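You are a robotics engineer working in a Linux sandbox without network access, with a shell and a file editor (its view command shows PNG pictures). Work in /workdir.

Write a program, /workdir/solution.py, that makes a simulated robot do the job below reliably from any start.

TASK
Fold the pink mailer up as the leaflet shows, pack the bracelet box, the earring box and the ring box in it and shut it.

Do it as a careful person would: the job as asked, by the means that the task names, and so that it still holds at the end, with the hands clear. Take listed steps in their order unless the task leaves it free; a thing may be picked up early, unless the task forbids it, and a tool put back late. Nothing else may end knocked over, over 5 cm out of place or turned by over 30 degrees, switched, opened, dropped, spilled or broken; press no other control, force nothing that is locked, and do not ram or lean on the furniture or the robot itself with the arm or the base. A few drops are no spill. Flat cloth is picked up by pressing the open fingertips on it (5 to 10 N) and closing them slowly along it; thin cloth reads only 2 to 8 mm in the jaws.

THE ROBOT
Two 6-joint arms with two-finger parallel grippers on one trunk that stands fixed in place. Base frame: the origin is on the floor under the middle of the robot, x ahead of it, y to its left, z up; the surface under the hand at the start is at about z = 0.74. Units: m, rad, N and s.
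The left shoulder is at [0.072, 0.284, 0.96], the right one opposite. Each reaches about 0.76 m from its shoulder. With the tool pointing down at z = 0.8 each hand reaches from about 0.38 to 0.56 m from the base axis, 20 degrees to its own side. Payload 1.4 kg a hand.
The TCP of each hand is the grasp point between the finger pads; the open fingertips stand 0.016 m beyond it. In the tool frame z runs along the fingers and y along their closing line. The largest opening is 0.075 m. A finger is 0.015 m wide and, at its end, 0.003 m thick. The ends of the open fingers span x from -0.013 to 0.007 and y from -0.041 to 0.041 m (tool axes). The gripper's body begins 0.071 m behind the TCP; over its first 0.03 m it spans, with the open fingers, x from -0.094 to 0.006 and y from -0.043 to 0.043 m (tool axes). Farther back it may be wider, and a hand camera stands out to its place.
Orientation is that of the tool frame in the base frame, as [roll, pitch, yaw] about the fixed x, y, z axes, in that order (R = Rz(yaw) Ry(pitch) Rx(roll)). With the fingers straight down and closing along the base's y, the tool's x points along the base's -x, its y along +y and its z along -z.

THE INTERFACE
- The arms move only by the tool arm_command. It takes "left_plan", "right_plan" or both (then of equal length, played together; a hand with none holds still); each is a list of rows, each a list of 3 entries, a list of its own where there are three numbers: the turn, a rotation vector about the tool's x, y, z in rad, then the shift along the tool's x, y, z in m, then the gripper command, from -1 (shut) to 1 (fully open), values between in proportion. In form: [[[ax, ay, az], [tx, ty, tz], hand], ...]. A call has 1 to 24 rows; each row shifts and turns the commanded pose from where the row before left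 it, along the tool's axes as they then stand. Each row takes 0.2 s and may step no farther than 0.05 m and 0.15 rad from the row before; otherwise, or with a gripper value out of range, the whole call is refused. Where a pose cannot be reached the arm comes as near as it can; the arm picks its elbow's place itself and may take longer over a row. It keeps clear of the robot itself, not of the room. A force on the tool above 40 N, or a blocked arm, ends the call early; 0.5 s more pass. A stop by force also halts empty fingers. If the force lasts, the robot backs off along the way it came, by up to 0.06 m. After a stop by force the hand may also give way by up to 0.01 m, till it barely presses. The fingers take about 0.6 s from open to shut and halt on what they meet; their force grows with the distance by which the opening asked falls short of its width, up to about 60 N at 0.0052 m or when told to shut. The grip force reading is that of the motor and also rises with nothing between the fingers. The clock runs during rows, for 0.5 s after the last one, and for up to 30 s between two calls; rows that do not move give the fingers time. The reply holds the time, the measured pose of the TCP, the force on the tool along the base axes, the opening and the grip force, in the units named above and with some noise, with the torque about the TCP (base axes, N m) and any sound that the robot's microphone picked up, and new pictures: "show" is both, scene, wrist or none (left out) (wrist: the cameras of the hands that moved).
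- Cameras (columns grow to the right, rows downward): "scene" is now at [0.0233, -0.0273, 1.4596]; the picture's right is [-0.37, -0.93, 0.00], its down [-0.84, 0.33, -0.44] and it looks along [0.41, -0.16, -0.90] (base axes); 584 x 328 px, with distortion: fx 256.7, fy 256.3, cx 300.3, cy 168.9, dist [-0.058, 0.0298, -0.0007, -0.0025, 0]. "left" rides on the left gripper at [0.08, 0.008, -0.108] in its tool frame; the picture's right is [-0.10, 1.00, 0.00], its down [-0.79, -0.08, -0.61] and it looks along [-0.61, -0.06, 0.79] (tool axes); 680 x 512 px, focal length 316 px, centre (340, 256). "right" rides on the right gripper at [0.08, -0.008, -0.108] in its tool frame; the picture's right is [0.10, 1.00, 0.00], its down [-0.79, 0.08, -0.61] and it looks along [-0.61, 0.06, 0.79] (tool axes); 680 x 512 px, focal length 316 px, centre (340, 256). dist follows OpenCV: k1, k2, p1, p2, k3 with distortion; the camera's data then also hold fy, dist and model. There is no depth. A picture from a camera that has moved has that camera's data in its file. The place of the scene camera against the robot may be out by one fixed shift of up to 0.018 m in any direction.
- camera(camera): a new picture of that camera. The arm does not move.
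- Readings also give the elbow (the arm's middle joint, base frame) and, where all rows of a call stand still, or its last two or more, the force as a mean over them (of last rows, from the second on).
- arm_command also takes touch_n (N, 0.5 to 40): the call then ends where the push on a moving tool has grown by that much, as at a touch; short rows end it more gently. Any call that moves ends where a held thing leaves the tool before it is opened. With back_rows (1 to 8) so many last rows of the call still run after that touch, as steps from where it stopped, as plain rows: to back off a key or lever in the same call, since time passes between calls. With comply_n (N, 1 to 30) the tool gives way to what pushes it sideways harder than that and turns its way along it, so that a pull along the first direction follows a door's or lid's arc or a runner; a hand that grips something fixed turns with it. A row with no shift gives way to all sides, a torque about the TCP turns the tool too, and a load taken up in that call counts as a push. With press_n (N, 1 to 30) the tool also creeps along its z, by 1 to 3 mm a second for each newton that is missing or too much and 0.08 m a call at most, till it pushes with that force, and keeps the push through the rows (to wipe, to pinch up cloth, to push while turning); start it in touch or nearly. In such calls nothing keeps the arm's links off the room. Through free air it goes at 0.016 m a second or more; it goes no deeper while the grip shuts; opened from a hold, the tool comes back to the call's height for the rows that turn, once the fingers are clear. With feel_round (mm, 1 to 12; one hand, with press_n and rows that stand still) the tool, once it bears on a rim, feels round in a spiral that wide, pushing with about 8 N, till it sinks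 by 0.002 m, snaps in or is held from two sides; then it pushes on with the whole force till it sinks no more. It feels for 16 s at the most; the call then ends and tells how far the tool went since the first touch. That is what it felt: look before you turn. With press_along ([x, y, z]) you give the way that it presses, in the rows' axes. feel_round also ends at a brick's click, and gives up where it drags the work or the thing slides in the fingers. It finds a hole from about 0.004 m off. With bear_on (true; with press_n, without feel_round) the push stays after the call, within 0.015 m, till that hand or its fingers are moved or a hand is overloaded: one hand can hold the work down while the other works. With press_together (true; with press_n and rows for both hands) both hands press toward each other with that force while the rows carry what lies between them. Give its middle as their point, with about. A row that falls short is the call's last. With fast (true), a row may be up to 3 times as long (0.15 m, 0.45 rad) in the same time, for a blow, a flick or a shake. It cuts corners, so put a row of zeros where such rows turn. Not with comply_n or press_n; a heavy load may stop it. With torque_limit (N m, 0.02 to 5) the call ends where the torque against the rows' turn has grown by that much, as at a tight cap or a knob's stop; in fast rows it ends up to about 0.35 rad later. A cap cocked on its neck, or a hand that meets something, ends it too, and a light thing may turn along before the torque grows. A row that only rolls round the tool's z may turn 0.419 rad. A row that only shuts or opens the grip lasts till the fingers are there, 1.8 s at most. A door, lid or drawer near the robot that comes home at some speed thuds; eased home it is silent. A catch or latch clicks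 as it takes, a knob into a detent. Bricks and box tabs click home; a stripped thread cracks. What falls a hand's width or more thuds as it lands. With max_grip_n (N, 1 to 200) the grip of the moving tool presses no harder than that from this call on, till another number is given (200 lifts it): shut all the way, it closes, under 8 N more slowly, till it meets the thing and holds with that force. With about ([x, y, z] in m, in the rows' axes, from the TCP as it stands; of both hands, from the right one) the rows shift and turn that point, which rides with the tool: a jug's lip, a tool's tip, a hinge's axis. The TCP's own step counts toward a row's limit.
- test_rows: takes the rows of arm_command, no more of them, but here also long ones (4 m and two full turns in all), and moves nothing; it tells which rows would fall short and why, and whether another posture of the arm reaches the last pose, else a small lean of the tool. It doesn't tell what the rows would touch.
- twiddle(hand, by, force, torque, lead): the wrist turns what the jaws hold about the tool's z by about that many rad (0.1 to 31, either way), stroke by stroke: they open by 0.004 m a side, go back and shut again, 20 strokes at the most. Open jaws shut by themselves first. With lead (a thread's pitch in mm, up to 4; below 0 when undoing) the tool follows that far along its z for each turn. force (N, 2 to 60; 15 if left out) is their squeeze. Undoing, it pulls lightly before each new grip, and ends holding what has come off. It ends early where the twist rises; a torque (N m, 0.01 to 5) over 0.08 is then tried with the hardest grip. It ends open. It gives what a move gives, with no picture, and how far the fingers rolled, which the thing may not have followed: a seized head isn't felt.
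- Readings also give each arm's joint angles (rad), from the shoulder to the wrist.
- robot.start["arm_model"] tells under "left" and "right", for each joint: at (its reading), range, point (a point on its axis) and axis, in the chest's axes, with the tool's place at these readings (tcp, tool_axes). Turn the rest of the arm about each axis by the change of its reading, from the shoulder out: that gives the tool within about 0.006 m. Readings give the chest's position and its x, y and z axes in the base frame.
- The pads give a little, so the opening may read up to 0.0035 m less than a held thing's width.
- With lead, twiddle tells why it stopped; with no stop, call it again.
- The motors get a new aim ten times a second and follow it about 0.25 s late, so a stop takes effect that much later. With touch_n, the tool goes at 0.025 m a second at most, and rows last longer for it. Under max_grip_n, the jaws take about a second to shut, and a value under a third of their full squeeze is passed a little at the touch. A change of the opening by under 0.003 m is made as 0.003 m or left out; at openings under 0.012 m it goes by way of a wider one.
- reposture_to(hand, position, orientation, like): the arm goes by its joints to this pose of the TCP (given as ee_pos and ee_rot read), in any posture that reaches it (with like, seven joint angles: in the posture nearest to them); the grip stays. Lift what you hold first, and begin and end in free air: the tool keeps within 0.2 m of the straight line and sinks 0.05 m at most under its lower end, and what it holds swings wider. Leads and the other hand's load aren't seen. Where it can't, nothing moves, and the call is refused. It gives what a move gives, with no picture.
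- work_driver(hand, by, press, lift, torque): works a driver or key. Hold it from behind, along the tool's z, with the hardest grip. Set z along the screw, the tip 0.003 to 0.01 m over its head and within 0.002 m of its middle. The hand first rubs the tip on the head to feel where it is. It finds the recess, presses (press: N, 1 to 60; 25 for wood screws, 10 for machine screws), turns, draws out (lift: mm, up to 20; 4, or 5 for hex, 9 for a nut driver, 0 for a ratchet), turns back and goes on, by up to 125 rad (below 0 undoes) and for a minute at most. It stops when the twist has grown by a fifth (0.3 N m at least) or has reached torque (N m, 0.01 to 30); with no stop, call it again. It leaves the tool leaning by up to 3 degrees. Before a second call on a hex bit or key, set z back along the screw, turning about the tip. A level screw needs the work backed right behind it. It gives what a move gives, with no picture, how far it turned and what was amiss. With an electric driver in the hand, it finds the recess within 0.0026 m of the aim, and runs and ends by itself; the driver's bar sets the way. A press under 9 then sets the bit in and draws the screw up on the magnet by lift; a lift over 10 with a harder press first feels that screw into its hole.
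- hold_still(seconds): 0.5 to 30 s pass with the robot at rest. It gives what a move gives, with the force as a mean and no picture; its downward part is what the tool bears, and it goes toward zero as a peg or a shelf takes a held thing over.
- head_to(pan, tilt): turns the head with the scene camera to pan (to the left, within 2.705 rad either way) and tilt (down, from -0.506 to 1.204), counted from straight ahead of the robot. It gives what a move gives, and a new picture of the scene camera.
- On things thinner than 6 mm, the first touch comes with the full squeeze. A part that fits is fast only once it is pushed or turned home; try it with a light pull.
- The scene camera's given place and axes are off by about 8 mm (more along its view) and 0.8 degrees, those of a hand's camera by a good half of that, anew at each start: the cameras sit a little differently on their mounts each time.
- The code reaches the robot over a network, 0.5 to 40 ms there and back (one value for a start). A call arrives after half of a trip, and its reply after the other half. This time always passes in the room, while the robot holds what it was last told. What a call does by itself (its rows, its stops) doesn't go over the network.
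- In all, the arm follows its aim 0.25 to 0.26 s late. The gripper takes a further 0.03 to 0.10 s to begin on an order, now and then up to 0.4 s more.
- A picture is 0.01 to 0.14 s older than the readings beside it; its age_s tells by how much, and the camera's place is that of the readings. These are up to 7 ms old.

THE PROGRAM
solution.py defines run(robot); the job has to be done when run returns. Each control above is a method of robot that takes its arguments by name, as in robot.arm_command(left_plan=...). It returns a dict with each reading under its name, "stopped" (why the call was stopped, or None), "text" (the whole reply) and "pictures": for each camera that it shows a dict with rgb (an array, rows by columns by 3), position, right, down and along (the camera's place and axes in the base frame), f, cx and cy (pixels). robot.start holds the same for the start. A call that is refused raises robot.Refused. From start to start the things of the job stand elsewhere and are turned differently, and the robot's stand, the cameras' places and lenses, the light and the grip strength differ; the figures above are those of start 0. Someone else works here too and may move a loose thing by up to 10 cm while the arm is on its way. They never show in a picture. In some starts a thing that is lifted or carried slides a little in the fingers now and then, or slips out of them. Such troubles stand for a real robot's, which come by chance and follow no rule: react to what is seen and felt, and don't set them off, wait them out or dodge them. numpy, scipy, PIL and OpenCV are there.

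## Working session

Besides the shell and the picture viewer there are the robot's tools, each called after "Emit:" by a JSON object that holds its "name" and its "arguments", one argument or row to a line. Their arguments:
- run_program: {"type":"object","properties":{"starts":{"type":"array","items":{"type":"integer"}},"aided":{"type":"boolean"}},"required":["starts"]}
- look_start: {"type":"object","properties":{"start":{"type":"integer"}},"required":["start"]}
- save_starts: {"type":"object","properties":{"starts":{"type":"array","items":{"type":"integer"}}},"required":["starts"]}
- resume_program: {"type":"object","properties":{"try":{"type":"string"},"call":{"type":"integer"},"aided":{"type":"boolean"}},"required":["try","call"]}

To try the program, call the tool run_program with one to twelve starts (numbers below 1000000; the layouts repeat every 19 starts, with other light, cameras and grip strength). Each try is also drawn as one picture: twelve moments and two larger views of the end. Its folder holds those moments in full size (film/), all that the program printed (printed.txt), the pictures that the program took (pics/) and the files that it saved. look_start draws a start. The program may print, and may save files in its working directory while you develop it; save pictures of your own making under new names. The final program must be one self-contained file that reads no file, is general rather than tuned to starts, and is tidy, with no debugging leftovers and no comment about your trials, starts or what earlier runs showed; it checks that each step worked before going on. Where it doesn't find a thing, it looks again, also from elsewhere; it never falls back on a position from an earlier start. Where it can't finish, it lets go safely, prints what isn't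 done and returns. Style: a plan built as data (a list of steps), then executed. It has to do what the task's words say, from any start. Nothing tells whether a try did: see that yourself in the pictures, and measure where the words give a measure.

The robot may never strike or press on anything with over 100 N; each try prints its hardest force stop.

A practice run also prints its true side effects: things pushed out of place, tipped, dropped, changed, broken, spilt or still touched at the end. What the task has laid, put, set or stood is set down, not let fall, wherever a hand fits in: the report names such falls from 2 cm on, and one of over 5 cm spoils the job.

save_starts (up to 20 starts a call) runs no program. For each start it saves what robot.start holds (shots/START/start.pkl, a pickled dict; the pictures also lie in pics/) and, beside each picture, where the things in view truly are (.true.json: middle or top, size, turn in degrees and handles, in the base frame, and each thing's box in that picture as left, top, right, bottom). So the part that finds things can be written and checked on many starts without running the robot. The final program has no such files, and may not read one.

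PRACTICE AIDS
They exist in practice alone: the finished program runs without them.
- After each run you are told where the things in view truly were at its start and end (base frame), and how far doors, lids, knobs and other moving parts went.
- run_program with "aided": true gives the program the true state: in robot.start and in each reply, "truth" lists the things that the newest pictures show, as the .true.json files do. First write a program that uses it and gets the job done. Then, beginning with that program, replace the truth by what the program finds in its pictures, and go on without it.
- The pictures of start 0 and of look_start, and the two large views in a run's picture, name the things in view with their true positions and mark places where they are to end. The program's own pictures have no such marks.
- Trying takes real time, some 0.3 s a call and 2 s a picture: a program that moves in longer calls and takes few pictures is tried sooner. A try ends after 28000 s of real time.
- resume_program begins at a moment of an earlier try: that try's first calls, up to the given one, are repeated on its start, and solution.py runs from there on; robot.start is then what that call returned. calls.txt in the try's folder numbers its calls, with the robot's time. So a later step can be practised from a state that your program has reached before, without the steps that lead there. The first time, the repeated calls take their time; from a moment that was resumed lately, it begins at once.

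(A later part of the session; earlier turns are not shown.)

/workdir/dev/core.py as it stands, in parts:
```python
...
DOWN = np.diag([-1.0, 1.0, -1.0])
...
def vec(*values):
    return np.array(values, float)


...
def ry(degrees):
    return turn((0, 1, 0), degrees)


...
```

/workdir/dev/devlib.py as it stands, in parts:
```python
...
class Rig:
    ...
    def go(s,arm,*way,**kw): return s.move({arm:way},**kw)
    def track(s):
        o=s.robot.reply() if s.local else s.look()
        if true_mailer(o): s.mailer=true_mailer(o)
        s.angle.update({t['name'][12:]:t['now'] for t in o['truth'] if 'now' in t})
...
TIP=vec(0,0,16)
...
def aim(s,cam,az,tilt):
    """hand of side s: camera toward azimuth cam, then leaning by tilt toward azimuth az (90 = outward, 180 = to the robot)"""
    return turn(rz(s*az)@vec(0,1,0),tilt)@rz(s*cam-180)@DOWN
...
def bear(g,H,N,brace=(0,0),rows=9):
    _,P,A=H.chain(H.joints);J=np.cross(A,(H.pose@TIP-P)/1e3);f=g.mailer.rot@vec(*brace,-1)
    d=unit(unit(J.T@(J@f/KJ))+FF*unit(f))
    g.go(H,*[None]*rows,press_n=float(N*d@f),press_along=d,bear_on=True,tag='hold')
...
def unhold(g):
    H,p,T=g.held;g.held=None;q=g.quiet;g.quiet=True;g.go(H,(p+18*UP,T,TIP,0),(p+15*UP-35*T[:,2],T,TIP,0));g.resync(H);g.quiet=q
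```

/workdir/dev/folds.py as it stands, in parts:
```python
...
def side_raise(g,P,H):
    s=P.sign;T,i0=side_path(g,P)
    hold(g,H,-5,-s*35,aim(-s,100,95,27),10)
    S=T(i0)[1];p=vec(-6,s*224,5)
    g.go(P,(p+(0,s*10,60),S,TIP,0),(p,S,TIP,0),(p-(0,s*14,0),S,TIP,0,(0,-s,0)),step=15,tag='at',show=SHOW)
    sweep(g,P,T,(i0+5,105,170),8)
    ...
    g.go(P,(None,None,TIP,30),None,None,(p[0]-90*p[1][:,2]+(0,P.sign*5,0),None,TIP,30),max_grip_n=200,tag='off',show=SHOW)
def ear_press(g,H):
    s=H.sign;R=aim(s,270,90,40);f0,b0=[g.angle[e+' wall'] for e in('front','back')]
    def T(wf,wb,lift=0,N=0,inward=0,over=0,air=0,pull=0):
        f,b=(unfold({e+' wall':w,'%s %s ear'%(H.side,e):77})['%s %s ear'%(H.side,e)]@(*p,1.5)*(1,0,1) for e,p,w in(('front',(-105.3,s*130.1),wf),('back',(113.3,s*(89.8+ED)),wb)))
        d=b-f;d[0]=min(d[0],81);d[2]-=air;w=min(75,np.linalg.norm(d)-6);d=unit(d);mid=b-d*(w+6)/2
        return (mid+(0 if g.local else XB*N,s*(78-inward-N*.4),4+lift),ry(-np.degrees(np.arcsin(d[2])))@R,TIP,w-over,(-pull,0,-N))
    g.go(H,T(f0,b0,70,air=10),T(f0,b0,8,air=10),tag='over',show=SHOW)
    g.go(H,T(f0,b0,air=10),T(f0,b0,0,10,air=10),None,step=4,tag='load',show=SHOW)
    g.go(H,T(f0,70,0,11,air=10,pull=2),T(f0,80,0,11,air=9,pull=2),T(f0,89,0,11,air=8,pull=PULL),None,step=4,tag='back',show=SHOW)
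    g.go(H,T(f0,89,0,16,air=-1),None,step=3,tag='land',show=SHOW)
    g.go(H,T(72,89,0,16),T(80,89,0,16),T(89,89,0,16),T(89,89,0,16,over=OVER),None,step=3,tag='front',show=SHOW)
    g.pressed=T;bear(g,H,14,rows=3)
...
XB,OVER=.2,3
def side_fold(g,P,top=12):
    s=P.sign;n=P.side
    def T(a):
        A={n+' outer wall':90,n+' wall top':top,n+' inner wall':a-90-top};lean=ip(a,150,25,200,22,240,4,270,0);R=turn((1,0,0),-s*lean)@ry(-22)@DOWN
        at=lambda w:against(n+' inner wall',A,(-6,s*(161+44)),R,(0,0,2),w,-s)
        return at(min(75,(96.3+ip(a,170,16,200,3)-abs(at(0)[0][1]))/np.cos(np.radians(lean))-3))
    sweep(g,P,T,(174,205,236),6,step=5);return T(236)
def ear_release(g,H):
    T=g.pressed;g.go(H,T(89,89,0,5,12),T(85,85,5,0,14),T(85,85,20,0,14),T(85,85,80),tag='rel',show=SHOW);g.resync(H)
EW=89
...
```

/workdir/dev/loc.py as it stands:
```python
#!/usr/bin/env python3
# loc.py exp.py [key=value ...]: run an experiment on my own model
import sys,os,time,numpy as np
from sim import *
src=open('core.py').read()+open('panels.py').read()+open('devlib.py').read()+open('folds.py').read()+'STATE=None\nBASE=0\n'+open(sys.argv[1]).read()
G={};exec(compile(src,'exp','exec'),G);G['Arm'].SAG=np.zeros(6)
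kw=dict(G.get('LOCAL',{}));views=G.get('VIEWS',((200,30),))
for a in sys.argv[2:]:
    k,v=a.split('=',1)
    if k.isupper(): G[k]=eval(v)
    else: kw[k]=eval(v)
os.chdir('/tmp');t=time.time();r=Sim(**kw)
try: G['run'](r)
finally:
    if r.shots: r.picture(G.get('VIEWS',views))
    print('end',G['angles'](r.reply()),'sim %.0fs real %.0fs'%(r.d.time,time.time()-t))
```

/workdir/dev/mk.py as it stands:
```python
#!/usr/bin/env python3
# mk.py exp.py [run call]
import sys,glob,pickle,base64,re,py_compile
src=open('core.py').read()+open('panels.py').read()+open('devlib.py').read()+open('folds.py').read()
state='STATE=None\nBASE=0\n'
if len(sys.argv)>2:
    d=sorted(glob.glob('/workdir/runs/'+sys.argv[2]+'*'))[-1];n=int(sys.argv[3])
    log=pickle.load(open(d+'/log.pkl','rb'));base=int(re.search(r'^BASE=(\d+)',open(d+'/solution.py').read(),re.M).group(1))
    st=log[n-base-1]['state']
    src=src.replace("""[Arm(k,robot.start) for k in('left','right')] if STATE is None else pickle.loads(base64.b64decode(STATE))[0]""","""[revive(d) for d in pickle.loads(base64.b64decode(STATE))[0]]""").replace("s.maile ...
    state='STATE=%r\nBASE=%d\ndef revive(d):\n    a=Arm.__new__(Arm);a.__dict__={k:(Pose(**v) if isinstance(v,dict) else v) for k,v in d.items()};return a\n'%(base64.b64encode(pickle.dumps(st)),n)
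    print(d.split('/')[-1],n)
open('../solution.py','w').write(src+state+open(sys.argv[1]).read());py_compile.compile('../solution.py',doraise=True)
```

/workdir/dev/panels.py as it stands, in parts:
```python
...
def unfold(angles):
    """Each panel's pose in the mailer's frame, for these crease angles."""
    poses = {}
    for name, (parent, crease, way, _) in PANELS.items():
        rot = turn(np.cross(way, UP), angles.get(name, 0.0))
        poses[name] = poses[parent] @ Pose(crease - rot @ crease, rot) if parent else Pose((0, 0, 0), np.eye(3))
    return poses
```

```bash
cd /workdir/dev; python3 - <<'E'
s=open('folds.py').read()
old=s[s.index("def ear_press"):s.index("def side_fold")]
new='''def ear_press(g,H):
    s=H.sign;R=aim(s,270,90,40);b0=g.angle['back wall'];ear=H.side+' back ear'
    def T(w,lift=0,N=0,pull=0):
        p=unfold({'back wall':w,ear:86})[ear]@(112,s*(89.8+ED),1.5)
        return (vec(p[0],s*(74-N*.4),p[2]+4+lift),R,TIP,0,(-pull,0,-N))
    g.go(H,T(b0,70),T(b0,8),tag='over',show=SHOW)
    g.go(H,T(b0),T(b0,0,10),T(80,0,10,1),T(88,0,10,1),None,step=4,tag='load',show=SHOW)
    g.pressed=T;bear(g,H,10,rows=3)
ED=25
'''
s=s.replace(old,new)
s=s.replace("g.go(H,T(89,89,0,5,12),T(85,85,5,0,14),T(85,85,20,0,14),T(85,85,80),tag='rel'","g.go(H,T(86,0,2),T(82,5),T(82,20),T(82,80),tag='rel'")
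open('folds.py','w').write(s)
E
cat > e28.py <<'E'
LOCAL=dict(mailer=(400,0,0),rest={'right lid wing':18,'back wall':79,'lid':-15,'front wall':83,'right inner wall':20,'left inner wall':20,'right front ear':85,'left front ear':85,'right back ear':85,'left back ear':85});VIEWS=((180,5),)
def run(robot):
    global SHOW
    g=Rig(robot);L,R=g.arms;g.angle={'back wall':70,'lid':-13,'front wall':83};g.track();P,H=R,L;s=P.sign
    SHOW='scene';side_raise(g,P,H);unhold(g);g.track();SHOW='both';ear_press(g,H);side_fold(g,P)
    Q=ry(-22)@DOWN;p=vec(-6,s*88,28)
    for F,D in((10,0),(25,0),(25,12),(25,22),(55,22)):
        if g.go(P,(p,Q,TIP,0,(0,0,-D)),None,None,None,max_grip_n=F,tag='sq%d %d'%(F,D),show=SHOW)['stopped']: break
E
./loc.py e28.py | ./f2 200; ./mk.py e28.py 051 245
```

```text
2 hold l(-7,38,6) e(-2,3,-1) F(1,0,11) Rbe=85 Rfe=85 Ri=20 b=77 f=83 
4 at r(-7,-207,5) e(-1,3,0) F(4,-1,-2) Rbe=85 Rfe=85 Ri=20 b=76 f=83 
5 to105 r(-5,-115,108) e(1,2,4) F(4,-2,1) w38 Rbe=85 Rfe=85 Ri=42 Ro=58 Rt=8 b=76 f=83 Rp0~riw:3 Rp1~riw:0
6 to170 r(-5,-47,83) e(1,1,3) F(-2,-2,5) w67 Rbe=90 Rfe=90 Ri=65 Ro=90 Rt=13 b=76 f=83 Rp0~riw:3 rbe~rwt:1 
10 over l(45,73,74) e(-1,-1,0) F(-1,0,1) Rbe=89 Rfe=89 Ri=66 Ro=90 Rt=13 b=71 f=82 Lbody~llw:1 Rp0~riw:3 rbe~rwt:1 
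11 load l(29,72,58) e(-5,2,-4) F(3,1,8) Lw=-4 Rbe=90 Rfe=90 Ri=66 Ro=90 Rt=13 b=88 f=82 Lbody~llw:1 Rp0~riw:3 
12 hold l(28,72,58) e(-5,2,-4) F(1,1,11) Lw=-5 Rbe=90 Rfe=90 Ri=66 Ro=90 Rt=13 b=88 f=82 Lbody~llw:1 Rp0~riw:3 
13 to205 r(-5,-50,57) e(1,0,2) F(-4,-2,5) w49 Lw=-5 Rbe=89 Rfe=89 Ri=86 Ro=87 Rt=27 b=89 f=82 Lbody~llw:1 Rp0~riw:4 
14 to236 r(-4,-63,38) e(2,1,3) F(-4,-2,6) w33 Lw=-8 Rbe=89 Rfe=89 Ri=100 Ro=86 Rt=44 b=89 f=82 Lbody~llw:2 Rm0~row:10 Rp0~riw:5 rfe~riw:2 riw~rlw:0
15 sq10 0 r(-4,-90,31) e(2,-2,3) F(-3,-3,4) w9 Lw=-8 Rbe=90 Rfe=90 Ri=124 Ro=91 Rt=55 b=89 f=83 Lbody~llw:2 Rm0~row:11 Rp0~riw:10 Rp1~riw:2 rbe~riw:14 2 rfe~riw:15 5
16 sq25 0 r(-4,-90,31) e(2,-2,3) F(-2,-2,4) w9 Lw=-9 Rbe=90 Rfe=90 Ri=123 Ro=91 Rt=56 b=89 f=83 Lbody~llw:2 Rm0~row:18 Rm1~row:10 Rp0~riw:17 Rp1~riw:12 Rp2~riw:8 rbe~riw:15 5 rfe~riw:13 1
17 sq25 12 r(-4,-90,29) e(2,-2,1) F(0,-1,13) w9 Lw=-9 Rbe=90 Rfe=90 Ri=121 Ro=91 Rt=58 b=89 f=83 Lbody~llw:2 Rm0~row:16 Rm1~row:12 Rp0~riw:17 Rp1~riw:11 Rp2~riw:7 rbe~riw:16 5 rfe~riw:11 rfe~row:9
18 sq25 22 r(-4,-90,28) e(2,-2,0) F(1,0,21) w9 Lw=-9 Rbe=90 Rfe=90 Ri=121 Ro=91 Rt=59 b=89 f=83 Lbody~llw:3 Rm0~row:15 Rm1~row:11 Rp0~riw:16 Rp1~riw:10 Rp2~riw:3 rbe~riw:8 0 rfe~riw:9 rfe~row:6
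19 sq55 22 r(-4,-90,28) e(2,-2,0) F(1,0,20) w9 Lw=-9 Rbe=90 Rfe=90 Ri=122 Ro=91 Rt=58 b=89 f=83 Lbody~llw:3 Rm0~row:21 Rm1~row:17 Rp0~riw:18 Rp1~riw:14 Rp2~riw:4 rbe~riw:14 rbe~row:7 rfe~riw:12 rfe~ro
end Lw=-9 Rbe=90 Rfe=90 Ri=122 Ro=91 Rt=58 b=89 f=83 sim 41s real 8s
051_start13 245
```

```bash
cd /workdir; ls; ls dev; ls runs | tail -20; cat dev/e28.py
```

```text
__pycache__
dev
pics
runs
shots
solution.py
start0
ana.py
arm1.py
arm2.py
arm3.py
arm4.py
ba.py
ba2.py
core.py
crop.py
devlib.py
dry.py
e1.py
e10.py
e11.py
e12.py
e13.py
e14.py
e15.py
e16.py
e17.py
e18.py
e19.py
e2.py
e20.py
e21.py
e22.py
e23.py
e24.py
e25.py
e26.py
e27.py
e28.py
e29.py
e3.py
e30.py
e4.py
e5.py
e6.py
e7.py
e8.py
e9.py
f2
flt
folds.py
folds_old1.py
g1.py
g2.py
g3.py
g4.py
geo.py
geo1.py
handpic.py
keep.py
kin.py
l1.py
l10.py
l11.py
l2.py
l3.py
l4.py
l5.py
l6.py
l7.py
l8.py
l9.py
lib0.py
loc.py
mk.py
mk.sh
mont.py
panels.py
rect.py
sim.py
stiff.py
tip1.py
tops.py
tr.py
vis0.py
032_start13
033_start13
034_start13
035_start13
036_start13
037_start13
038_start13
039_start13
040_start13
041_start13
042_start13
043_start13
044_start13
045_start13
046_start13
047_start13
048_start13
049_start13
050_start13
051_start13
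LOCAL=dict(mailer=(400,0,0),rest={'right lid wing':18,'back wall':79,'lid':-15,'front wall':83,'right inner wall':20,'left inner wall':20,'right front ear':85,'left front ear':85,'right back ear':85,'left back ear':85});VIEWS=((180,5),)
def run(robot):
    global SHOW
    g=Rig(robot);L,R=g.arms;g.angle={'back wall':70,'lid':-13,'front wall':83};g.track();P,H=R,L;s=P.sign
    SHOW='scene';side_raise(g,P,H);unhold(g);g.track();SHOW='both';ear_press(g,H);side_fold(g,P)
    Q=ry(-22)@DOWN;p=vec(-6,s*88,28)
    for F,D in((10,0),(25,0),(25,12),(25,22),(55,22)):
        if g.go(P,(p,Q,TIP,0,(0,0,-D)),None,None,None,max_grip_n=F,tag='sq%d %d'%(F,D),show=SHOW)['stopped']: break
```

```bash
cd /workdir/dev; cat devlib.py
```

```text
# ================= development harness
import pickle, base64, sys, time
np.set_printoptions(precision=1,suppress=True,linewidth=200)
LOG=[]
STD=('time_s','_ee_','_wrist_force','_torque','_width','_grip_force','_joint angles','_elbow','chest','head pan','joints allow','still pressing','stops so far','mean force')
def extra(o): return ' | '.join(l[:130] for l in o['text'].split('\n') if not any(s in l.split(':')[0] for s in STD))
SHORT={'left':'L','right':'R','front':'f','back':'b','ear':'e','wall':'','outer':'o','inner':'i','top':'t','lid':'lid','wing':'w','tuck':'tuck','flap':''}
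def angles(o):
    T=o.get('truth',[])
    return ' '.join(sorted('%s=%.0f'%(''.join(SHORT[w] for w in t['name'].split()[2:]).replace('lidw','w'),t['now']) for t in T if 'now' in t and abs(t['now'])>1.5))+''.join(' M%.0f,%.0f,%.0f %.0f t%.0f'%(*(1e3*np.array(t['centre'])),t['yaw']+90,t['tilt']) for t in T if t['name']=='pink mailer')
KP={'left inner wall':(0,191.1),'right inner wall':(0,-191.1),'left wall top':(0,157.8),'right wall top':(0,-157.8),'left front ear':(-85.6,114.9),'right front ear':(-85.6,-114.9),'left back ear':(85.6,114.9),'right back ear':(85.6,-114.9),'front wall':(-86.5,0),'back wall':(87.3,0),'left outer wall':(0,124),'right outer wall':(0,-124)}
def true_mailer(o):
    d={t['name']:t for t in o['truth']}
    if 'pink mailer' not in d: return None
    m=d['pink mailer'];A=[0];B=[complex(*m['centre'][:2])*1e3]
    for k,v in {'left outer wall':93.3j,'right outer wall':-93.3j,'front wall':-56.6,'back wall':56.6}.items():
        if 'pink mailer '+k in d: A.append(v);B.append(complex(*d['pink mailer '+k]['pivot'][:2])*1e3)
    a=np.array(A,complex);b=np.array(B);r=((b-b.mean())*(a-a.mean()).conj()).sum()+2e4*np.exp(1j*np.radians(m['yaw']+90));r/=abs(r);c=b.mean()-r*a.mean()
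    return on_table(c.real,c.imag,np.degrees(np.angle(r)))
class Rig:
    def __init__(s,robot):
        s.robot=robot; s.mailer=on_table(0,0,0); s.quiet=False; s.tips={}; s.aims={}; s.angle={}
        s.L,s.R=s.arms=[Arm(k,robot.start) for k in('left','right')] if STATE is None else pickle.loads(base64.b64decode(STATE))[0]
        s.local=robot.start.get('local')
        if s.local: s.mailer=true_mailer(robot.start)
        if STATE is not None:
            s.mailer=pickle.loads(base64.b64decode(STATE))[1]
            for a in s.arms: a.take(robot.start)
    def call(s,name,after=None,**kw):
        o=getattr(s.robot,name)(**kw)
        if 'left_ee_pos' in o:
            for a in s.arms: a.take(o)
        if after: after(o)
        s.angle.update({t['name'][12:]:t['now'] for t in o.get('truth',[]) if 'now' in t and o.get('pictures')})
        d={k:v for k,v in o.items() if k not in('pictures','arm_model')}
        d['cams']={c:{a:b for a,b in p.items() if a!='rgb'} for c,p in o.get('pictures',{}).items()}
        LOG.append(d); s.save(); return o
    def save(s):
        if s.local: return
        LOG[-1]['state']=[{k:(dict(at=v.at,rot=v.rot) if isinstance(v,Pose) else v) for k,v in a.__dict__.items()} for a in s.arms],dict(at=s.mailer.at,rot=s.mailer.rot)
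        pickle.dump(LOG,open('log.pkl','wb'))
    def poses(s,ways,step,twist):
        """way: list of (point in mailer frame, rot in mailer frame, tool point, opening, force)"""
        out={a:[] for a in ways};Q={a:a.joints for a in ways};OP={a:a.opening for a in ways}
        for a in ways: s.aims.setdefault(a,(a.corrected(a.told,a.joints),np.zeros(3)))
        for j in range(max(map(len,ways.values()))):
            seg={};n=1
            for arm,way in ways.items():
                w=way[j] if j<len(way) else None
                if w is None: continue
                cur,f0=s.aims[arm];p,rot,tp,o2=w[:4]; f=s.mailer.rot@np.array(w[4],float) if len(w)>4 else np.zeros(3); tp=np.array(tp,float); OP[arm]=OP[arm] if o2 is None else o2
                rot=cur.rot if rot is None else s.mailer.rot@rot
                p0=cur@tp; p=p0 if p is None else s.mailer@p; a=log_rot(rot@cur.rot.T);seg[arm]=cur,f0,f,tp,p0,p,a
                n=int(max(n,np.ceil((np.linalg.norm(p-p0)+np.radians(np.linalg.norm(a))*np.linalg.norm(tp))/step-1e-3),np.ceil(np.linalg.norm(a)/twist-1e-3),np.ceil(np.linalg.norm(f-f0)/6)))
            for arm in ways:
                if arm not in seg: out[arm]+=[(out[arm][-1][0] if out[arm] else arm.told,OP[arm])]*n;continue
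                cur,f0,f,tp,p0,p,a=seg[arm]
                for i in range(1,n+1):
                    R=exp_rot(a*i/n)@cur.rot; g=Pose(p0+(p-p0)*i/n-R@tp,R)
                    q,e=arm.solve(g,Q[arm]);Q[arm]=q
                    if e>1: print('   IK miss',arm.side,round(e),q)
                    _,P,A=arm.chain(q);dq=np.degrees(np.cross(A,(g@tp-P)/1e3)@(f0+(f-f0)*i/n)/KJ)
                    out[arm].append((arm.chain(q+dq)[0],OP[arm]))
                s.aims[arm]=g,f; s.tips[arm]=(tp,s.mailer.inverse()@p)
        return out
    def move(s,ways,step=30,twist=7,show=None,tag='',**kw):
        P=s.poses(ways,step,twist);n=len(next(iter(P.values())))
        for i in range(0,n,24):
            args=dict(kw)
            for a in P:
                rows=[]
                for pose,op in P[a][i:i+24]:
                    d=a.told.inverse()@pose; rows.append([np.radians(log_rot(d.rot)).tolist(),(d.at/1e3).tolist(),float(op/37.5-1)]); a.told,a.opening=pose,op
                args[a.side+'_plan']=rows
                if 'press_n' in kw: args['press_along']=(a.told.rot.T@kw.get('press_along',-UP)).tolist()
            if show and i+24>=n: args['show']=show
            def after(o):
                for a in s.arms:
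                    if o['stopped']: a.told=a.read; s.aims.pop(a,None); a.stale=True; s.stops=getattr(s,'stops',0)+1
            o=s.call('arm_command',after,**args); ex=extra(o)
            if not s.quiet and (i+24>=n or o['stopped']) or ex:
                line='%d %s'%(len(LOG)+BASE,tag)
                for a in P:
                    tp,goal=s.tips.get(a,(vec(0,0,16),0)); at=s.mailer.inverse()@(a.pose@tp)
                    I=lambda v:','.join('%d'%round(x) for x in v);line+=' %s(%s) e(%s) F(%s) w%.0f'%(a.side[0],I(at),I(at-goal),I(s.mailer.rot.T@a.force),a.width)
                print(line,angles(o) if 'show' in args or s.local else '',ex,s.local.contacts() if s.local else '')
            if o['stopped'] or 'out of reach' in ex:
                if 'out of reach' in ex and not s.local: raise Trouble('short')
                break
        return o
    def resync(s,*arms):
        for a in arms:
            a.told=a.read;a.stale=False;s.aims.pop(a,None);t=time.time()
            o=s.call('reposture_to',hand=a.side,position=(a.told.at/1e3).tolist(),orientation=Rotation.from_matrix(a.told.rot).as_euler('xyz').tolist(),like=np.insert(np.radians(a.joints),2,0).tolist())
    def go(s,arm,*way,**kw): return s.move({arm:way},**kw)
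    def track(s):
        o=s.robot.reply() if s.local else s.look()
        if true_mailer(o): s.mailer=true_mailer(o)
        s.angle.update({t['name'][12:]:t['now'] for t in o['truth'] if 'now' in t})
    def look(s,cam='scene',track=True):
        o=s.call('camera',camera=cam); print(len(LOG)+BASE,'look',angles(o))
        if track and 'dry' not in o and true_mailer(o): s.mailer=true_mailer(o); s.save()
        return o
    def calibrate(s):
        s.mailer=true_mailer(s.robot.start); s.quiet=True
        blank=s.mailer; c=blank@(40,0,0); s.mailer=on_table(min(c[0],380),c[1]/3,0)
        park=lambda a:((-120,a.sign*380,240),DOWN,TIP,75)
        s.move({a:[park(a)] for a in s.arms})
        for a in s.arms:
            g=a.sign;sights=[]
            for p,tilt,lean,roll in [((0,60,150),0,0,0),((20,120,110),40,-10,0),((-40,60,130),10,-25,-70),((-10,30,130),0,0,-30),((-20,60,120),25,-5,70),((-30,80,100),30,-30,10)]:
                o=s.go(a,(vec(*p)*(1,g,1),ry(lean)@rx(-g*tilt)@rz(g*roll)@DOWN,TIP,75),None,show='wrist')
                if 'dry' in o: continue
                v=View(o['pictures'][a.side]); f=camera_from_blank(v,blank.inverse()@a.camera(a.pose))
                if f is None: print('no fit');continue
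                sights.append((v,a.read,a.joints,a.width,*f,find_fingertips(v,v.project(fingertips(a.width),a.mount))))
                r=a.calibrate(sights,blank)
            print(a.side,'cal',len(sights) and round(r,2),a.errors)
            s.go(a,park(a))
        s.mailer=blank; s.quiet=False; s.save()
TIP=vec(0,0,16)
def finger(side,w,x=0): return vec(x,side*w/2,16)
def park(g,*arms): g.move({a:[(g.mailer.inverse()@vec(250,a.sign*380,960),g.mailer.rot.T@DOWN,TIP,75)] for a in arms},step=40)
def bye(g): g.robot.head_to(pan=2.5,tilt=0)
def press(g,spots,N,tag='press'):
    """spots: arm -> (point, rot, tool point, opening); lowers each till it bears N; gives the depths"""
    at=lambda d:{a:[(vec(*w[0])-d[a]*UP,*w[1:]),None,None] for a,w in spots.items()}
    q=g.quiet;g.quiet=True
    g.move(at({a:-6 for a in spots}),step=20);free={a:a.force[2] for a in spots};depth={a:N/3-1 for a in spots}
    for i in range(5):
        g.move(at(depth),step=4);F={a:a.force[2]-free[a] for a in spots}
        off=[a for a in spots if not N-2.5<F[a]<N+4]
        if not off: break
        for a in off: depth[a]+=np.clip((N-F[a])/3,-3,3)
    g.quiet=q;print(len(LOG)+BASE,tag,i,*['%s d%.1f F%.0f z%.1f'%(a.side[0],depth[a],F[a],(g.mailer.inverse()@(a.pose@spots[a][2]))[2]-spots[a][0][2]) for a in spots])
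    return depth
def tip_at(g,a,tp=TIP): return g.mailer.inverse()@(a.pose@tp)
STAGES,TWIST,PN=((14,8),(44,14)),4,17
def pinch(g,arm,c,u,T0,r,phi=42,a=5,grip=8,show=None,N=18,lean=-1.2):
    u=vec(*u,0);c=vec(*c,3)-a*u;B=int(np.sign(T0[:,1]@u));k=np.cross(u,UP)
    T=lambda phi: turn(k,phi)@T0
    w=min(75,r+a+6);A=lambda w: finger(-B,w);up=-T0[:,2];c=c+6*abs(T0[2,0])*UP;c0=c
    def say(tag):
        p,q=tip_at(g,arm,finger(-B,arm.width))-c0,tip_at(g,arm,finger(B,arm.width))-c0
        print('  ',len(LOG)+BASE,tag,'A %.1f z%.1f B %.1f z%.1f w-r %.1f F %.0f %.0f'%(p@u-a,p[2],q@u-a-r,q[2],arm.width-r,g.mailer.rot.T@arm.force@u,arm.force[2]),'tq %.2f'%(g.mailer.rot@k@LOG[-1].get(arm.side+'_torque',vec(0,0,0))),'grip %.0f'%LOG[-1][arm.side+'_grip_force'])
    g.go(arm,(c+40*up,T(lean),A(w),w),tag='above')
    c=c-UP*press(g,{arm:(c,T(lean),A(w),w)},N)[arm];say('press')
    if show: g.go(arm,None,show=show)
    g.go(arm,(c,None,A(w),0),tag='shut',max_grip_n=grip);g.go(arm,None,None,None);say('shut')
    ok=arm.width>r-1
    if ok:
        c=c+u*(w-r-a)/2;w=r+a
        g.go(arm,(c,T(4),A(w),0),twist=.45,tag='ease',max_grip_n=grip);say('ease')
        for f,F in STAGES:
            g.go(arm,(c-f/20*UP,T(f),A(w),0),twist=TWIST,tag='roll',show=show,max_grip_n=F);say('roll %d %s'%(f,angles(LOG[-1]).split('M')[0] if show else ''))
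            if arm.width<r-6: phi=f;break
    else: phi=0
    global PINCHED;PINCHED=phi>20
    g.go(arm,(c,None,A(w),75),None,None,(c+12*UP,None,A(w),75),(c+35*up,T(phi/3),A(w),75),(c+60*up,T(0),A(w),75),tag='off',max_grip_n=200)
def grasp_side(g,P,show=None):
    s=P.sign;n=P.side;i0=g.angle.get(n+' inner wall',16);R=aim(s,180,90,50);low=min(finger(1,30),finger(-1,30),key=lambda f:(R@f)[2])
    p=vec(0,arc((0,s*161),(0,s),57.8,i0)[1],7);at=unfold({n+' outer wall':2,n+' wall top':6,n+' inner wall':32})[n+' inner wall']@(0,s*200,1.5)
    g.go(P,(p+(0,s*25,50),R,low,30),(p+(0,s*12,0),R,low,30),tag='at')
    g.go(P,(p-(0,s*7,0),R,low,30),(at,R,TIP,30),step=8,tag='in')
    g.go(P,(at,R,TIP,0),None,max_grip_n=40,tag='grip',show=show);g.grasp=P,at,R,p,low
def carry(g,M1,show=None):
    P,at,R,p,low=g.grasp;M0=g.mailer;D=M0.change_to(M1);k=int(np.ceil(np.linalg.norm(D[:3])/15+np.linalg.norm(D[3:])/4))
    g.go(P,*[(q@at,q.rot@R,TIP,0) for q in(M0.inverse()@M0.nudged(D*i/k) for i in range(1,k+1))],tag='carry',show=show);g.mailer=M1
def release_side(g):
    P,at,R,p,low=g.grasp;s=P.sign
    g.go(P,(at,R,TIP,30),(p-(0,s*5,0),R,low,30),(p+(0,s*14,0),R,low,30),(p+(0,s*25,60),R,low,30),max_grip_n=200,step=12,tag='off')

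def face(c,u,roll,r,th,w,down=0,pitch=0,off=0):
    u=vec(*u,0);c=vec(*c,1.5-down);k=np.cross(u,UP);d=turn(k,th)@u
    return (c+r*d+off*np.cross(k,d),turn(k,th-90)@rz(roll)@ry(-pitch)@DOWN,TIP,w)
def now(o,name):
    return next((t['now'] for t in o.get('truth',[]) if t['name']=='pink mailer '+name),None)
KJ=vec(100,250,100,20,17,10)
def load(g,a):
    """force at the tool point from the joints' lag, mailer axes"""
    q=a.joints.copy()
    for _ in range(6):
        b,P,A=a.chain(q);q=q+np.linalg.solve(np.r_[np.radians(np.cross(A,b.at-P)).T,A.T],b.change_to(a.told))
    b,P,A=a.chain(a.joints);J=np.cross(A,(b@g.tips[a][0]-P)/1e3);tau=KJ*np.radians(q-a.joints);W=1/vec(1,2,1.5,.2,.15,.1)
    return g.mailer.rot.T@np.linalg.lstsq(J*W[:,None],tau*W,rcond=None)[0]
def aim(s,cam,az,tilt):
    """hand of side s: camera toward azimuth cam, then leaning by tilt toward azimuth az (90 = outward, 180 = to the robot)"""
    return turn(rz(s*az)@vec(0,1,0),tilt)@rz(s*cam-180)@DOWN
def arc(c,u,r,a,off=0):
    u=vec(*u,0);a=np.radians(a)
    return vec(*c,1.5)+r*(np.cos(a)*u+np.sin(a)*UP)+off*(np.sin(a)*u-np.cos(a)*UP)
def ip(a,*pairs): return float(np.interp(a,pairs[::2],pairs[1::2]))

def nrm(u,a,F,radial=0):
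    """force along the panel's normal at fold angle a, plus some toward the crease"""
    u=vec(*u,0);a=np.radians(a);return F*(np.cos(a)*UP-np.sin(a)*u)-radial*(np.cos(a)*u+np.sin(a)*UP)
def moment(a,length,rest=0):
    peak=max(a,rest/.58+10.5);return .11*length*(10.5+.075*(peak-10.5))*np.clip((a-rest)/(peak-rest),0,1)

def against(name,angles,point,rot,force=(0,0,0),opening=0,finger_side=0):
    """a fingertip against the outer face of a panel, at a point of the flat blank"""
    P=unfold(angles)[name];n=rot.T@P.rot[:,2]
    tip=finger(finger_side,opening+3) if finger_side else TIP
    return (P@(*point,-6*abs(n[0])-(1.5 if finger_side else 3)*abs(n[1])),rot,tip,opening,P.rot@np.array(force,float))
def hold(g,H,x,y,T,N=12,brace=(0,0)):
    up=-T[:,2];p=vec(x,y,3+6*abs(T[2,0])+3*abs(T[2,1]));q=g.quiet;g.quiet=True
    g.go(H,(p+80*up,T,TIP,0),(p+10*up+6*UP,T,TIP,0),(p+4*UP,T,TIP,0),(p+UP,T,TIP,0,(0,0,-5)),None);g.quiet=q
    bear(g,H,N,brace);g.held=(H,p,T)
def bear(g,H,N,brace=(0,0),rows=9):
    _,P,A=H.chain(H.joints);J=np.cross(A,(H.pose@TIP-P)/1e3);f=g.mailer.rot@vec(*brace,-1)
    d=unit(unit(J.T@(J@f/KJ))+FF*unit(f))
    g.go(H,*[None]*rows,press_n=float(N*d@f),press_along=d,bear_on=True,tag='hold')
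FF=1
def unhold(g):
    H,p,T=g.held;g.held=None;q=g.quiet;g.quiet=True;g.go(H,(p+18*UP,T,TIP,0),(p+15*UP-35*T[:,2],T,TIP,0));g.resync(H);g.quiet=q
```

```bash
cd /workdir/dev; cat folds.py; cat panels.py
```

```text
SHOW='both'
def sweep(g,P,T,stops,by=10,tag='to',step=10):
    last=stops[0]
    for top in stops[1:]:
        n=max(1,round(abs(top-last)/by));W=[T(a) for a in np.linspace(last,top,n+1)[1:]];ways={P:W}
        g.move(ways,step=step,tag='%s%d'%(tag,top),show=SHOW);last=top

BT=135
def dwell(g,t=9):
    g.call('hold_still',seconds=t)
    if not g.quiet: g.look(track=False)
def under_lid(g,P,deep):
    s=P.sign;S=aim(s,180,90,54)
    g.go(P,((182,s*160,70),S,TIP,0),((182,s*145,5),S,TIP,0),((182,s*112,5),S,TIP,0),tag='under',step=20)
    g.go(P,((181,s*110,22),aim(s,180,90,68),TIP,0),((180,s*100,34),aim(s,180,90,80),TIP,0),((179,s*deep,36),None,TIP,0),step=8,tag='in',show=SHOW)
def front_crease(g,P,H):
    s=P.sign
    hold(g,H,-92,s*-40,aim(-s,90,90,35),15)
    under_lid(g,P,75)
    def A(a):
        U={'front wall':a,'back wall':a/8,'lid':a/30};W=unfold(U)['front wall'].inverse();R=aim(s,180,90,80)
        return (W@against('lid',U,(180,s*ip(a,9,75,30,65)),W.rot.T@R)[0],R,TIP,0)
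    sweep(g,P,A,(9,58),4,'A',15);sweep(g,P,A,(58,9),6,'A',25)
    g.go(P,((180,s*100,22),aim(s,180,90,68),TIP,0),((182,s*150,20),None,TIP,0),tag='out');unhold(g)
def back_fold(g,P,H):
    s=P.sign
    hold(g,H,-12,s*-15,aim(-s,90,132,34),17)
    under_lid(g,P,62)
    def T(a,f=1):
        r=ip(a,20,125,60,75,130,64)
        return against('back wall',{'back wall':a},(56.6+r,s*62),aim(s,180,ip(a,30,90,90,85,130,90),ip(a,30,80,60,72)),(0,0,f*(.6+moment(a,180)/r)))
    sweep(g,P,T,(18,50,90,BT),7,'to');dwell(g);sweep(g,P,lambda a:T(a,0),(BT,70),15,'back',20)
    g.go(P,(T(70)[0]+(10,s*100,0),None,TIP,0),tag='out');unhold(g)
def wing_pinch(g,P):
    pinch(g,P,(184,P.sign*81.7),(0,P.sign),aim(P.sign,180,180,10),51.6,show=SHOW)
def front_fold(g,P,H):
    s=P.sign;Y=s*FY;a0=g.angle.get('front wall',22)
    hold(g,H,FX,-s*HY,aim(-s,*HA),17)
    def T(a,f=1):
        F=f*moment(a,180,a0)/ip(a,60,60,85,48);R=aim(s,PC,ip(a,20,160,90,135),ip(a,20,22,90,40))
        p,_,_,_,n=against('front wall',{'front wall':a},(-56.6-48,Y),R,(0,0,F));k=ip(a,20,1,80,0)
        edge=arc((-56.6,Y),(-1,0),60,a)+(0,0,-min(15,60*np.sin(np.radians(a))-5))
        return (p+k*(edge-p),R,TIP,0,n+(f*ip(a,20,1,40,2.5,100,1.5),0,0))
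    p,S=T(a0)[:2]
    g.go(P,(p+(-12,0,90),S,TIP,0),(p+(-12,0,0),S,TIP,0),tag='at',show=SHOW)
    sweep(g,P,T,(a0-8,45,90,FT),8);dwell(g);sweep(g,P,lambda a:T(a,0),(FT,68),15,'back',20)
    g.go(P,(T(68)[0]+(-15,s*30,60),None,TIP,0),tag='out')
FX,FY,FT,HY,HA,PC=12,32,148,22,(120,100,32),90
def ear_fold(g,P,H,end,top=163):
    s=P.sign;e=1 if end=='back' else -1;wall=end+' wall';ear='%s %s ear'%(P.side,end);w0=g.angle[wall];b0=g.angle.get(ear,0)
    def T(b,f=1):
        r=ip(b,0,42,60,41);F=f*moment(b,55,b0)/r;w=w0+ip(b,0,3,40,14,90,8)*(90-w0)/22
        R=aim(s,ip(b,0,255,60,240),ip(b,0,105,100,120,160,130),40) if e>0 else aim(s,265,ip(b,0,60,80,85),40)
        return against(ear,{wall:w,ear:b},(e*(56.6+ip(b,0,24,60,18,160,12)),s*(89.8+r)),R,(0,0,F))
    p,S=T(b0-25)[:2]
    g.go(P,(p+(0,s*50,50),S,TIP,0),(p+(0,s*25,2),S,TIP,0),(p+(0,0,2),S,TIP,0),tag='at',show=SHOW)
    sweep(g,P,T,(b0-25,45,90,top),12);dwell(g);sweep(g,P,lambda b:T(b,0),(top,75),20,'back',20)
    g.go(P,(T(75)[0]+(0,s*50,70),None,TIP,0),tag='out',show=SHOW)
def side_pinch(g,P):
    s=P.sign;pinch(g,P,(0,s*161),(0,s),aim(s,180,180,0),57.8,show=SHOW)
PT=10
def side_path(g,P):
    s=P.sign;n=P.side;i0=g.angle.get(n+' inner wall',15)
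    def T(a):
        """a: direction of the inner wall, 0 flat, 270 home"""
        o=ip(a,i0,0,60,30,105,60,150,88,170,90);t=ip(a,i0,0,60,7,105,15,150,27,190,48,270,90);A={n+' outer wall':o,n+' wall top':t,n+' inner wall':a-o-t}
        lean=ip(a,30,54,100,45,150,25,200,22,250,6,270,0);R=turn((1,0,0),-s*lean)@ry(-ip(a,30,0,150,22))@DOWN
        rho=ip(a,30,50,100,44,180,42,270,40);F=ip(a,i0,0,60,1.5,170,2,230,1,270,0)
        p=against(n+' inner wall',A,(-6,s*(161+rho)),R,(0,0,F),0,-s)
        w=min(ip(a,70,0,140,75),max(0,(96.3+ip(a,170,16,200,0)-abs(p[0][1]))/np.cos(np.radians(lean))-3) if a>150 else 99)
        return against(n+' inner wall',A,(-6,s*(161+rho)),R,(0,0,F),w,-s)
    return T,i0
def side_raise(g,P,H):
    s=P.sign;T,i0=side_path(g,P)
    hold(g,H,-5,-s*35,aim(-s,100,95,27),10)
    S=T(i0)[1];p=vec(-6,s*224,5)
    g.go(P,(p+(0,s*10,60),S,TIP,0),(p,S,TIP,0),(p-(0,s*14,0),S,TIP,0,(0,-s,0)),step=15,tag='at',show=SHOW)
    sweep(g,P,T,(i0+5,105,170),8)
def side_close(g,P):
    T,_=side_path(g,P);sweep(g,P,T,(174,200,230,262),6,step=5)
    p=T(268);g.go(P,(p[0]+(0,P.sign*5,0),p[1],TIP,0),None,None,None,max_grip_n=25,tag='squeeze',show=SHOW)
    g.go(P,(None,None,TIP,30),None,None,(p[0]-90*p[1][:,2]+(0,P.sign*5,0),None,TIP,30),max_grip_n=200,tag='off',show=SHOW)
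def ear_press(g,H):
    s=H.sign;R=aim(s,270,90,40);b0=g.angle['back wall'];ear=H.side+' back ear'
    def T(w,lift=0,N=0,pull=0):
        p=unfold({'back wall':w,ear:86})[ear]@(112,s*(89.8+ED),1.5)
        return (vec(p[0],s*(74-N*.4),p[2]+4+lift),R,TIP,0,(-pull,0,-N))
    g.go(H,T(b0,70),T(b0,8),tag='over',show=SHOW)
    g.go(H,T(b0),T(b0,0,10),T(80,0,10,1),T(88,0,10,1),None,step=4,tag='load',show=SHOW)
    g.pressed=T;bear(g,H,10,rows=3)
ED=25
def side_fold(g,P,top=12):
    s=P.sign;n=P.side
    def T(a):
        A={n+' outer wall':90,n+' wall top':top,n+' inner wall':a-90-top};lean=ip(a,150,25,200,22,240,4,270,0);R=turn((1,0,0),-s*lean)@ry(-22)@DOWN
        at=lambda w:against(n+' inner wall',A,(-6,s*(161+44)),R,(0,0,2),w,-s)
        return at(min(75,(96.3+ip(a,170,16,200,3)-abs(at(0)[0][1]))/np.cos(np.radians(lean))-3))
    sweep(g,P,T,(174,205,236),6,step=5);return T(236)
def ear_release(g,H):
    T=g.pressed;g.go(H,T(86,0,2),T(82,5),T(82,20),T(82,80),tag='rel',show=SHOW);g.resync(H)
EW=89
def ready(g,*arms,show=None):
    g.move({a:[((-10,a.sign*200,130),None,TIP,None),((-10,a.sign*215,150),aim(a.sign,180,90,25),TIP,None)] for a in arms},step=40,show=show)
    g.resync(*[a for a in arms if getattr(a,'stale',0)])
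def ear_turn(g,P,H,top=145):
    s=P.sign;ear=P.side+' front ear';w0=g.angle['front wall'];R0=np.array([(0,-s,0),(0,0,-s),(1,0,0)],float).T
    def T(b,w,op=0,lift=0,f=0):
        U=unfold({'front wall':w,ear:b})[ear]
        return (U@(-56.6-30-lift,s*(89.8+26),1.5),U.rot@R0,TIP,op)
    hold(g,H,0,-s*132,aim(-s,100,95,20),10)
    g.go(P,T(18,w0+1,44,70),T(18,w0+1,44,0),tag='over',show=SHOW)
    g.go(P,T(18,w0+1,0),None,None,max_grip_n=30,tag='grip',show=SHOW)
    g.go(P,T(60,85),T(100,85),T(top,85),step=10,tag='turn',show=SHOW);dwell(g)
    g.go(P,T(110,86),T(88,86),step=10,tag='back',show=SHOW)
    g.go(P,T(88,86,24),None,None,T(88,86,24,60),max_grip_n=200,tag='off',show=SHOW)
EN=14

def side_leave(g,P):
    T,_=side_path(g,P);p=T(110);g.go(P,T(140),p,(p[0]+(0,P.sign*50,0),p[1],TIP,30),step=20,tag='leave',show=SHOW)
#      outer top inner rho gap Bz  side down
ROLL=[(88,12,66,42,4,52,0,2),(89,4,36,30,0,52,4,0),(90,4,30,RHO:=12,0,52,4,0),(91,10,46,RHO,4,52,5,5),(91,30,52,RHO,4,50,6,10),(91,50,58,RHO,3,48,4,13),
      (90,68,68,RHO+1,0,46,0,14),(90,80,76,20,0,38,0,13),(90,88,85,36,0,24,0,10)]
def roll_path(g,P):
    s=P.sign;n=P.side
    def T(k):
        o,t,i,rho,gap,Bz,side,down=(np.interp(k,range(len(ROLL)),c) for c in zip(*ROLL))
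        A=unfold({n+' outer wall':o,n+' wall top':t,n+' inner wall':i})[n+' inner wall']@(-6,s*(161+rho),-1)
        d=vec(-6,s*(94.8+gap),Bz)-A;w=np.linalg.norm(d);lean=np.degrees(np.arctan2(-d[2],abs(d[1])))
        R=turn((1,0,0),-s*lean)@ry(-ip(lean,30,22,60,10))@DOWN
        return (A,R,finger(-s,w),w,(0,-s*side,-down))
    return T
def side_roll(g,P,upto=8):
    T=roll_path(g,P)
    for k in (1,2,3): g.go(P,T(k-1),T(k-.5),T(k),step=6,tag='k%d'%k,show=SHOW)
    for k in np.arange(4,upto+.1,.5):
        o=g.go(P,T(k),None,step=2.5,tag='k%.1f'%k,show=SHOW,max_grip_n=40)
        if o['stopped'] or P.force[2]>24: break
def side_finish(g,P):
    s=P.sign;R=ry(-22)@DOWN;p=vec(-6,s*90,22)
    g.go(P,(p,R,TIP,0,(0,0,-8)),None,None,None,max_grip_n=12,tag='squeeze',show=SHOW)
    g.go(P,(p,R,TIP,0,(0,0,-22)),None,None,max_grip_n=20,tag='push',show=SHOW)
    g.go(P,(p,R,TIP,0),(p,R,TIP,70),None,None,max_grip_n=200,tag='open',show=SHOW)
    g.go(P,(p-90*R[:,2],R,TIP,70),tag='off',show=SHOW)
# ---------------------------------------------------------------- the mailer's panels
# name: (parent, a point of its crease, the way it points when flat, outline when flat)
def sheet(x0, x1, y0, y1):
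    return [(x0, y0), (x1, y0), (x1, y1), (x0, y1)]


def mailer_panels():
    ear = [(59.3, 89.8), (114.7, 89.8), (112.7, 117), (99, 141.5), (62, 141.5), (59.3, 138.5)]
    wing = [(120, 81.7), (219.7, 81.7), (201.6, 133.3), (165.8, 133.2), (153.6, 126.1), (140.4, 116.5),
            (129.3, 105.7), (122.2, 94.4)]
    tuck = [(227.4, 77), (261.3, 77), (270.6, 73.6), (277.1, 67.7), (281.1, 58.6)]
    panels = {'base': (None, (0, 0), (1, 0), sheet(-56.6, 56.6, -93.3, 93.3)),
              'front wall': ('base', (-56.6, 0), (-1, 0), sheet(-116.8, -56.6, -89.8, 89.8)),
              'back wall': ('base', (56.6, 0), (1, 0), sheet(56.6, 117.5, -89.8, 89.8)),
              'lid': ('back wall', (117.5, 0), (1, 0), sheet(117.5, 227.4, -81.7, 81.7)),
              'tuck flap': ('lid', (227.4, 0), (1, 0), tuck + [(x, -y) for x, y in tuck[::-1]])}
    for side, s in (('left', 1), ('right', -1)):
        for name, parent, crease, outline in (
                ('front ear', 'front wall', (-87, 89.8), [(-x, y) for x, y in ear]),
                ('back ear', 'back wall', (87, 89.8), ear),
                ('lid wing', 'lid', (170, 81.7), wing),
                ('outer wall', 'base', (0, 93.3), sheet(-57.4, 57.4, 93.3, 154.3)),
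                ('wall top', side + ' outer wall', (0, 154.3), sheet(-53.7, 53.7, 154.3, 161)),
                ('inner wall', side + ' wall top', (0, 161), [(-53.7, 161), (53.7, 161), (50.7, 218.8), (-50.7, 218.8)])):
            panels[side + ' ' + name] = (parent, (crease[0], s * crease[1]), (0, s), [(x, s * y) for x, y in outline])
    return {name: (parent, vec(*crease, CARD / 2), vec(*way, 0), np.array(outline, float))
            for name, (parent, crease, way, outline) in panels.items()}


PANELS = mailer_panels()


def unfold(angles):
    """Each panel's pose in the mailer's frame, for these crease angles."""
    poses = {}
    for name, (parent, crease, way, _) in PANELS.items():
        rot = turn(np.cross(way, UP), angles.get(name, 0.0))
        poses[name] = poses[parent] @ Pose(crease - rot @ crease, rot) if parent else Pose((0, 0, 0), np.eye(3))
    return poses
```

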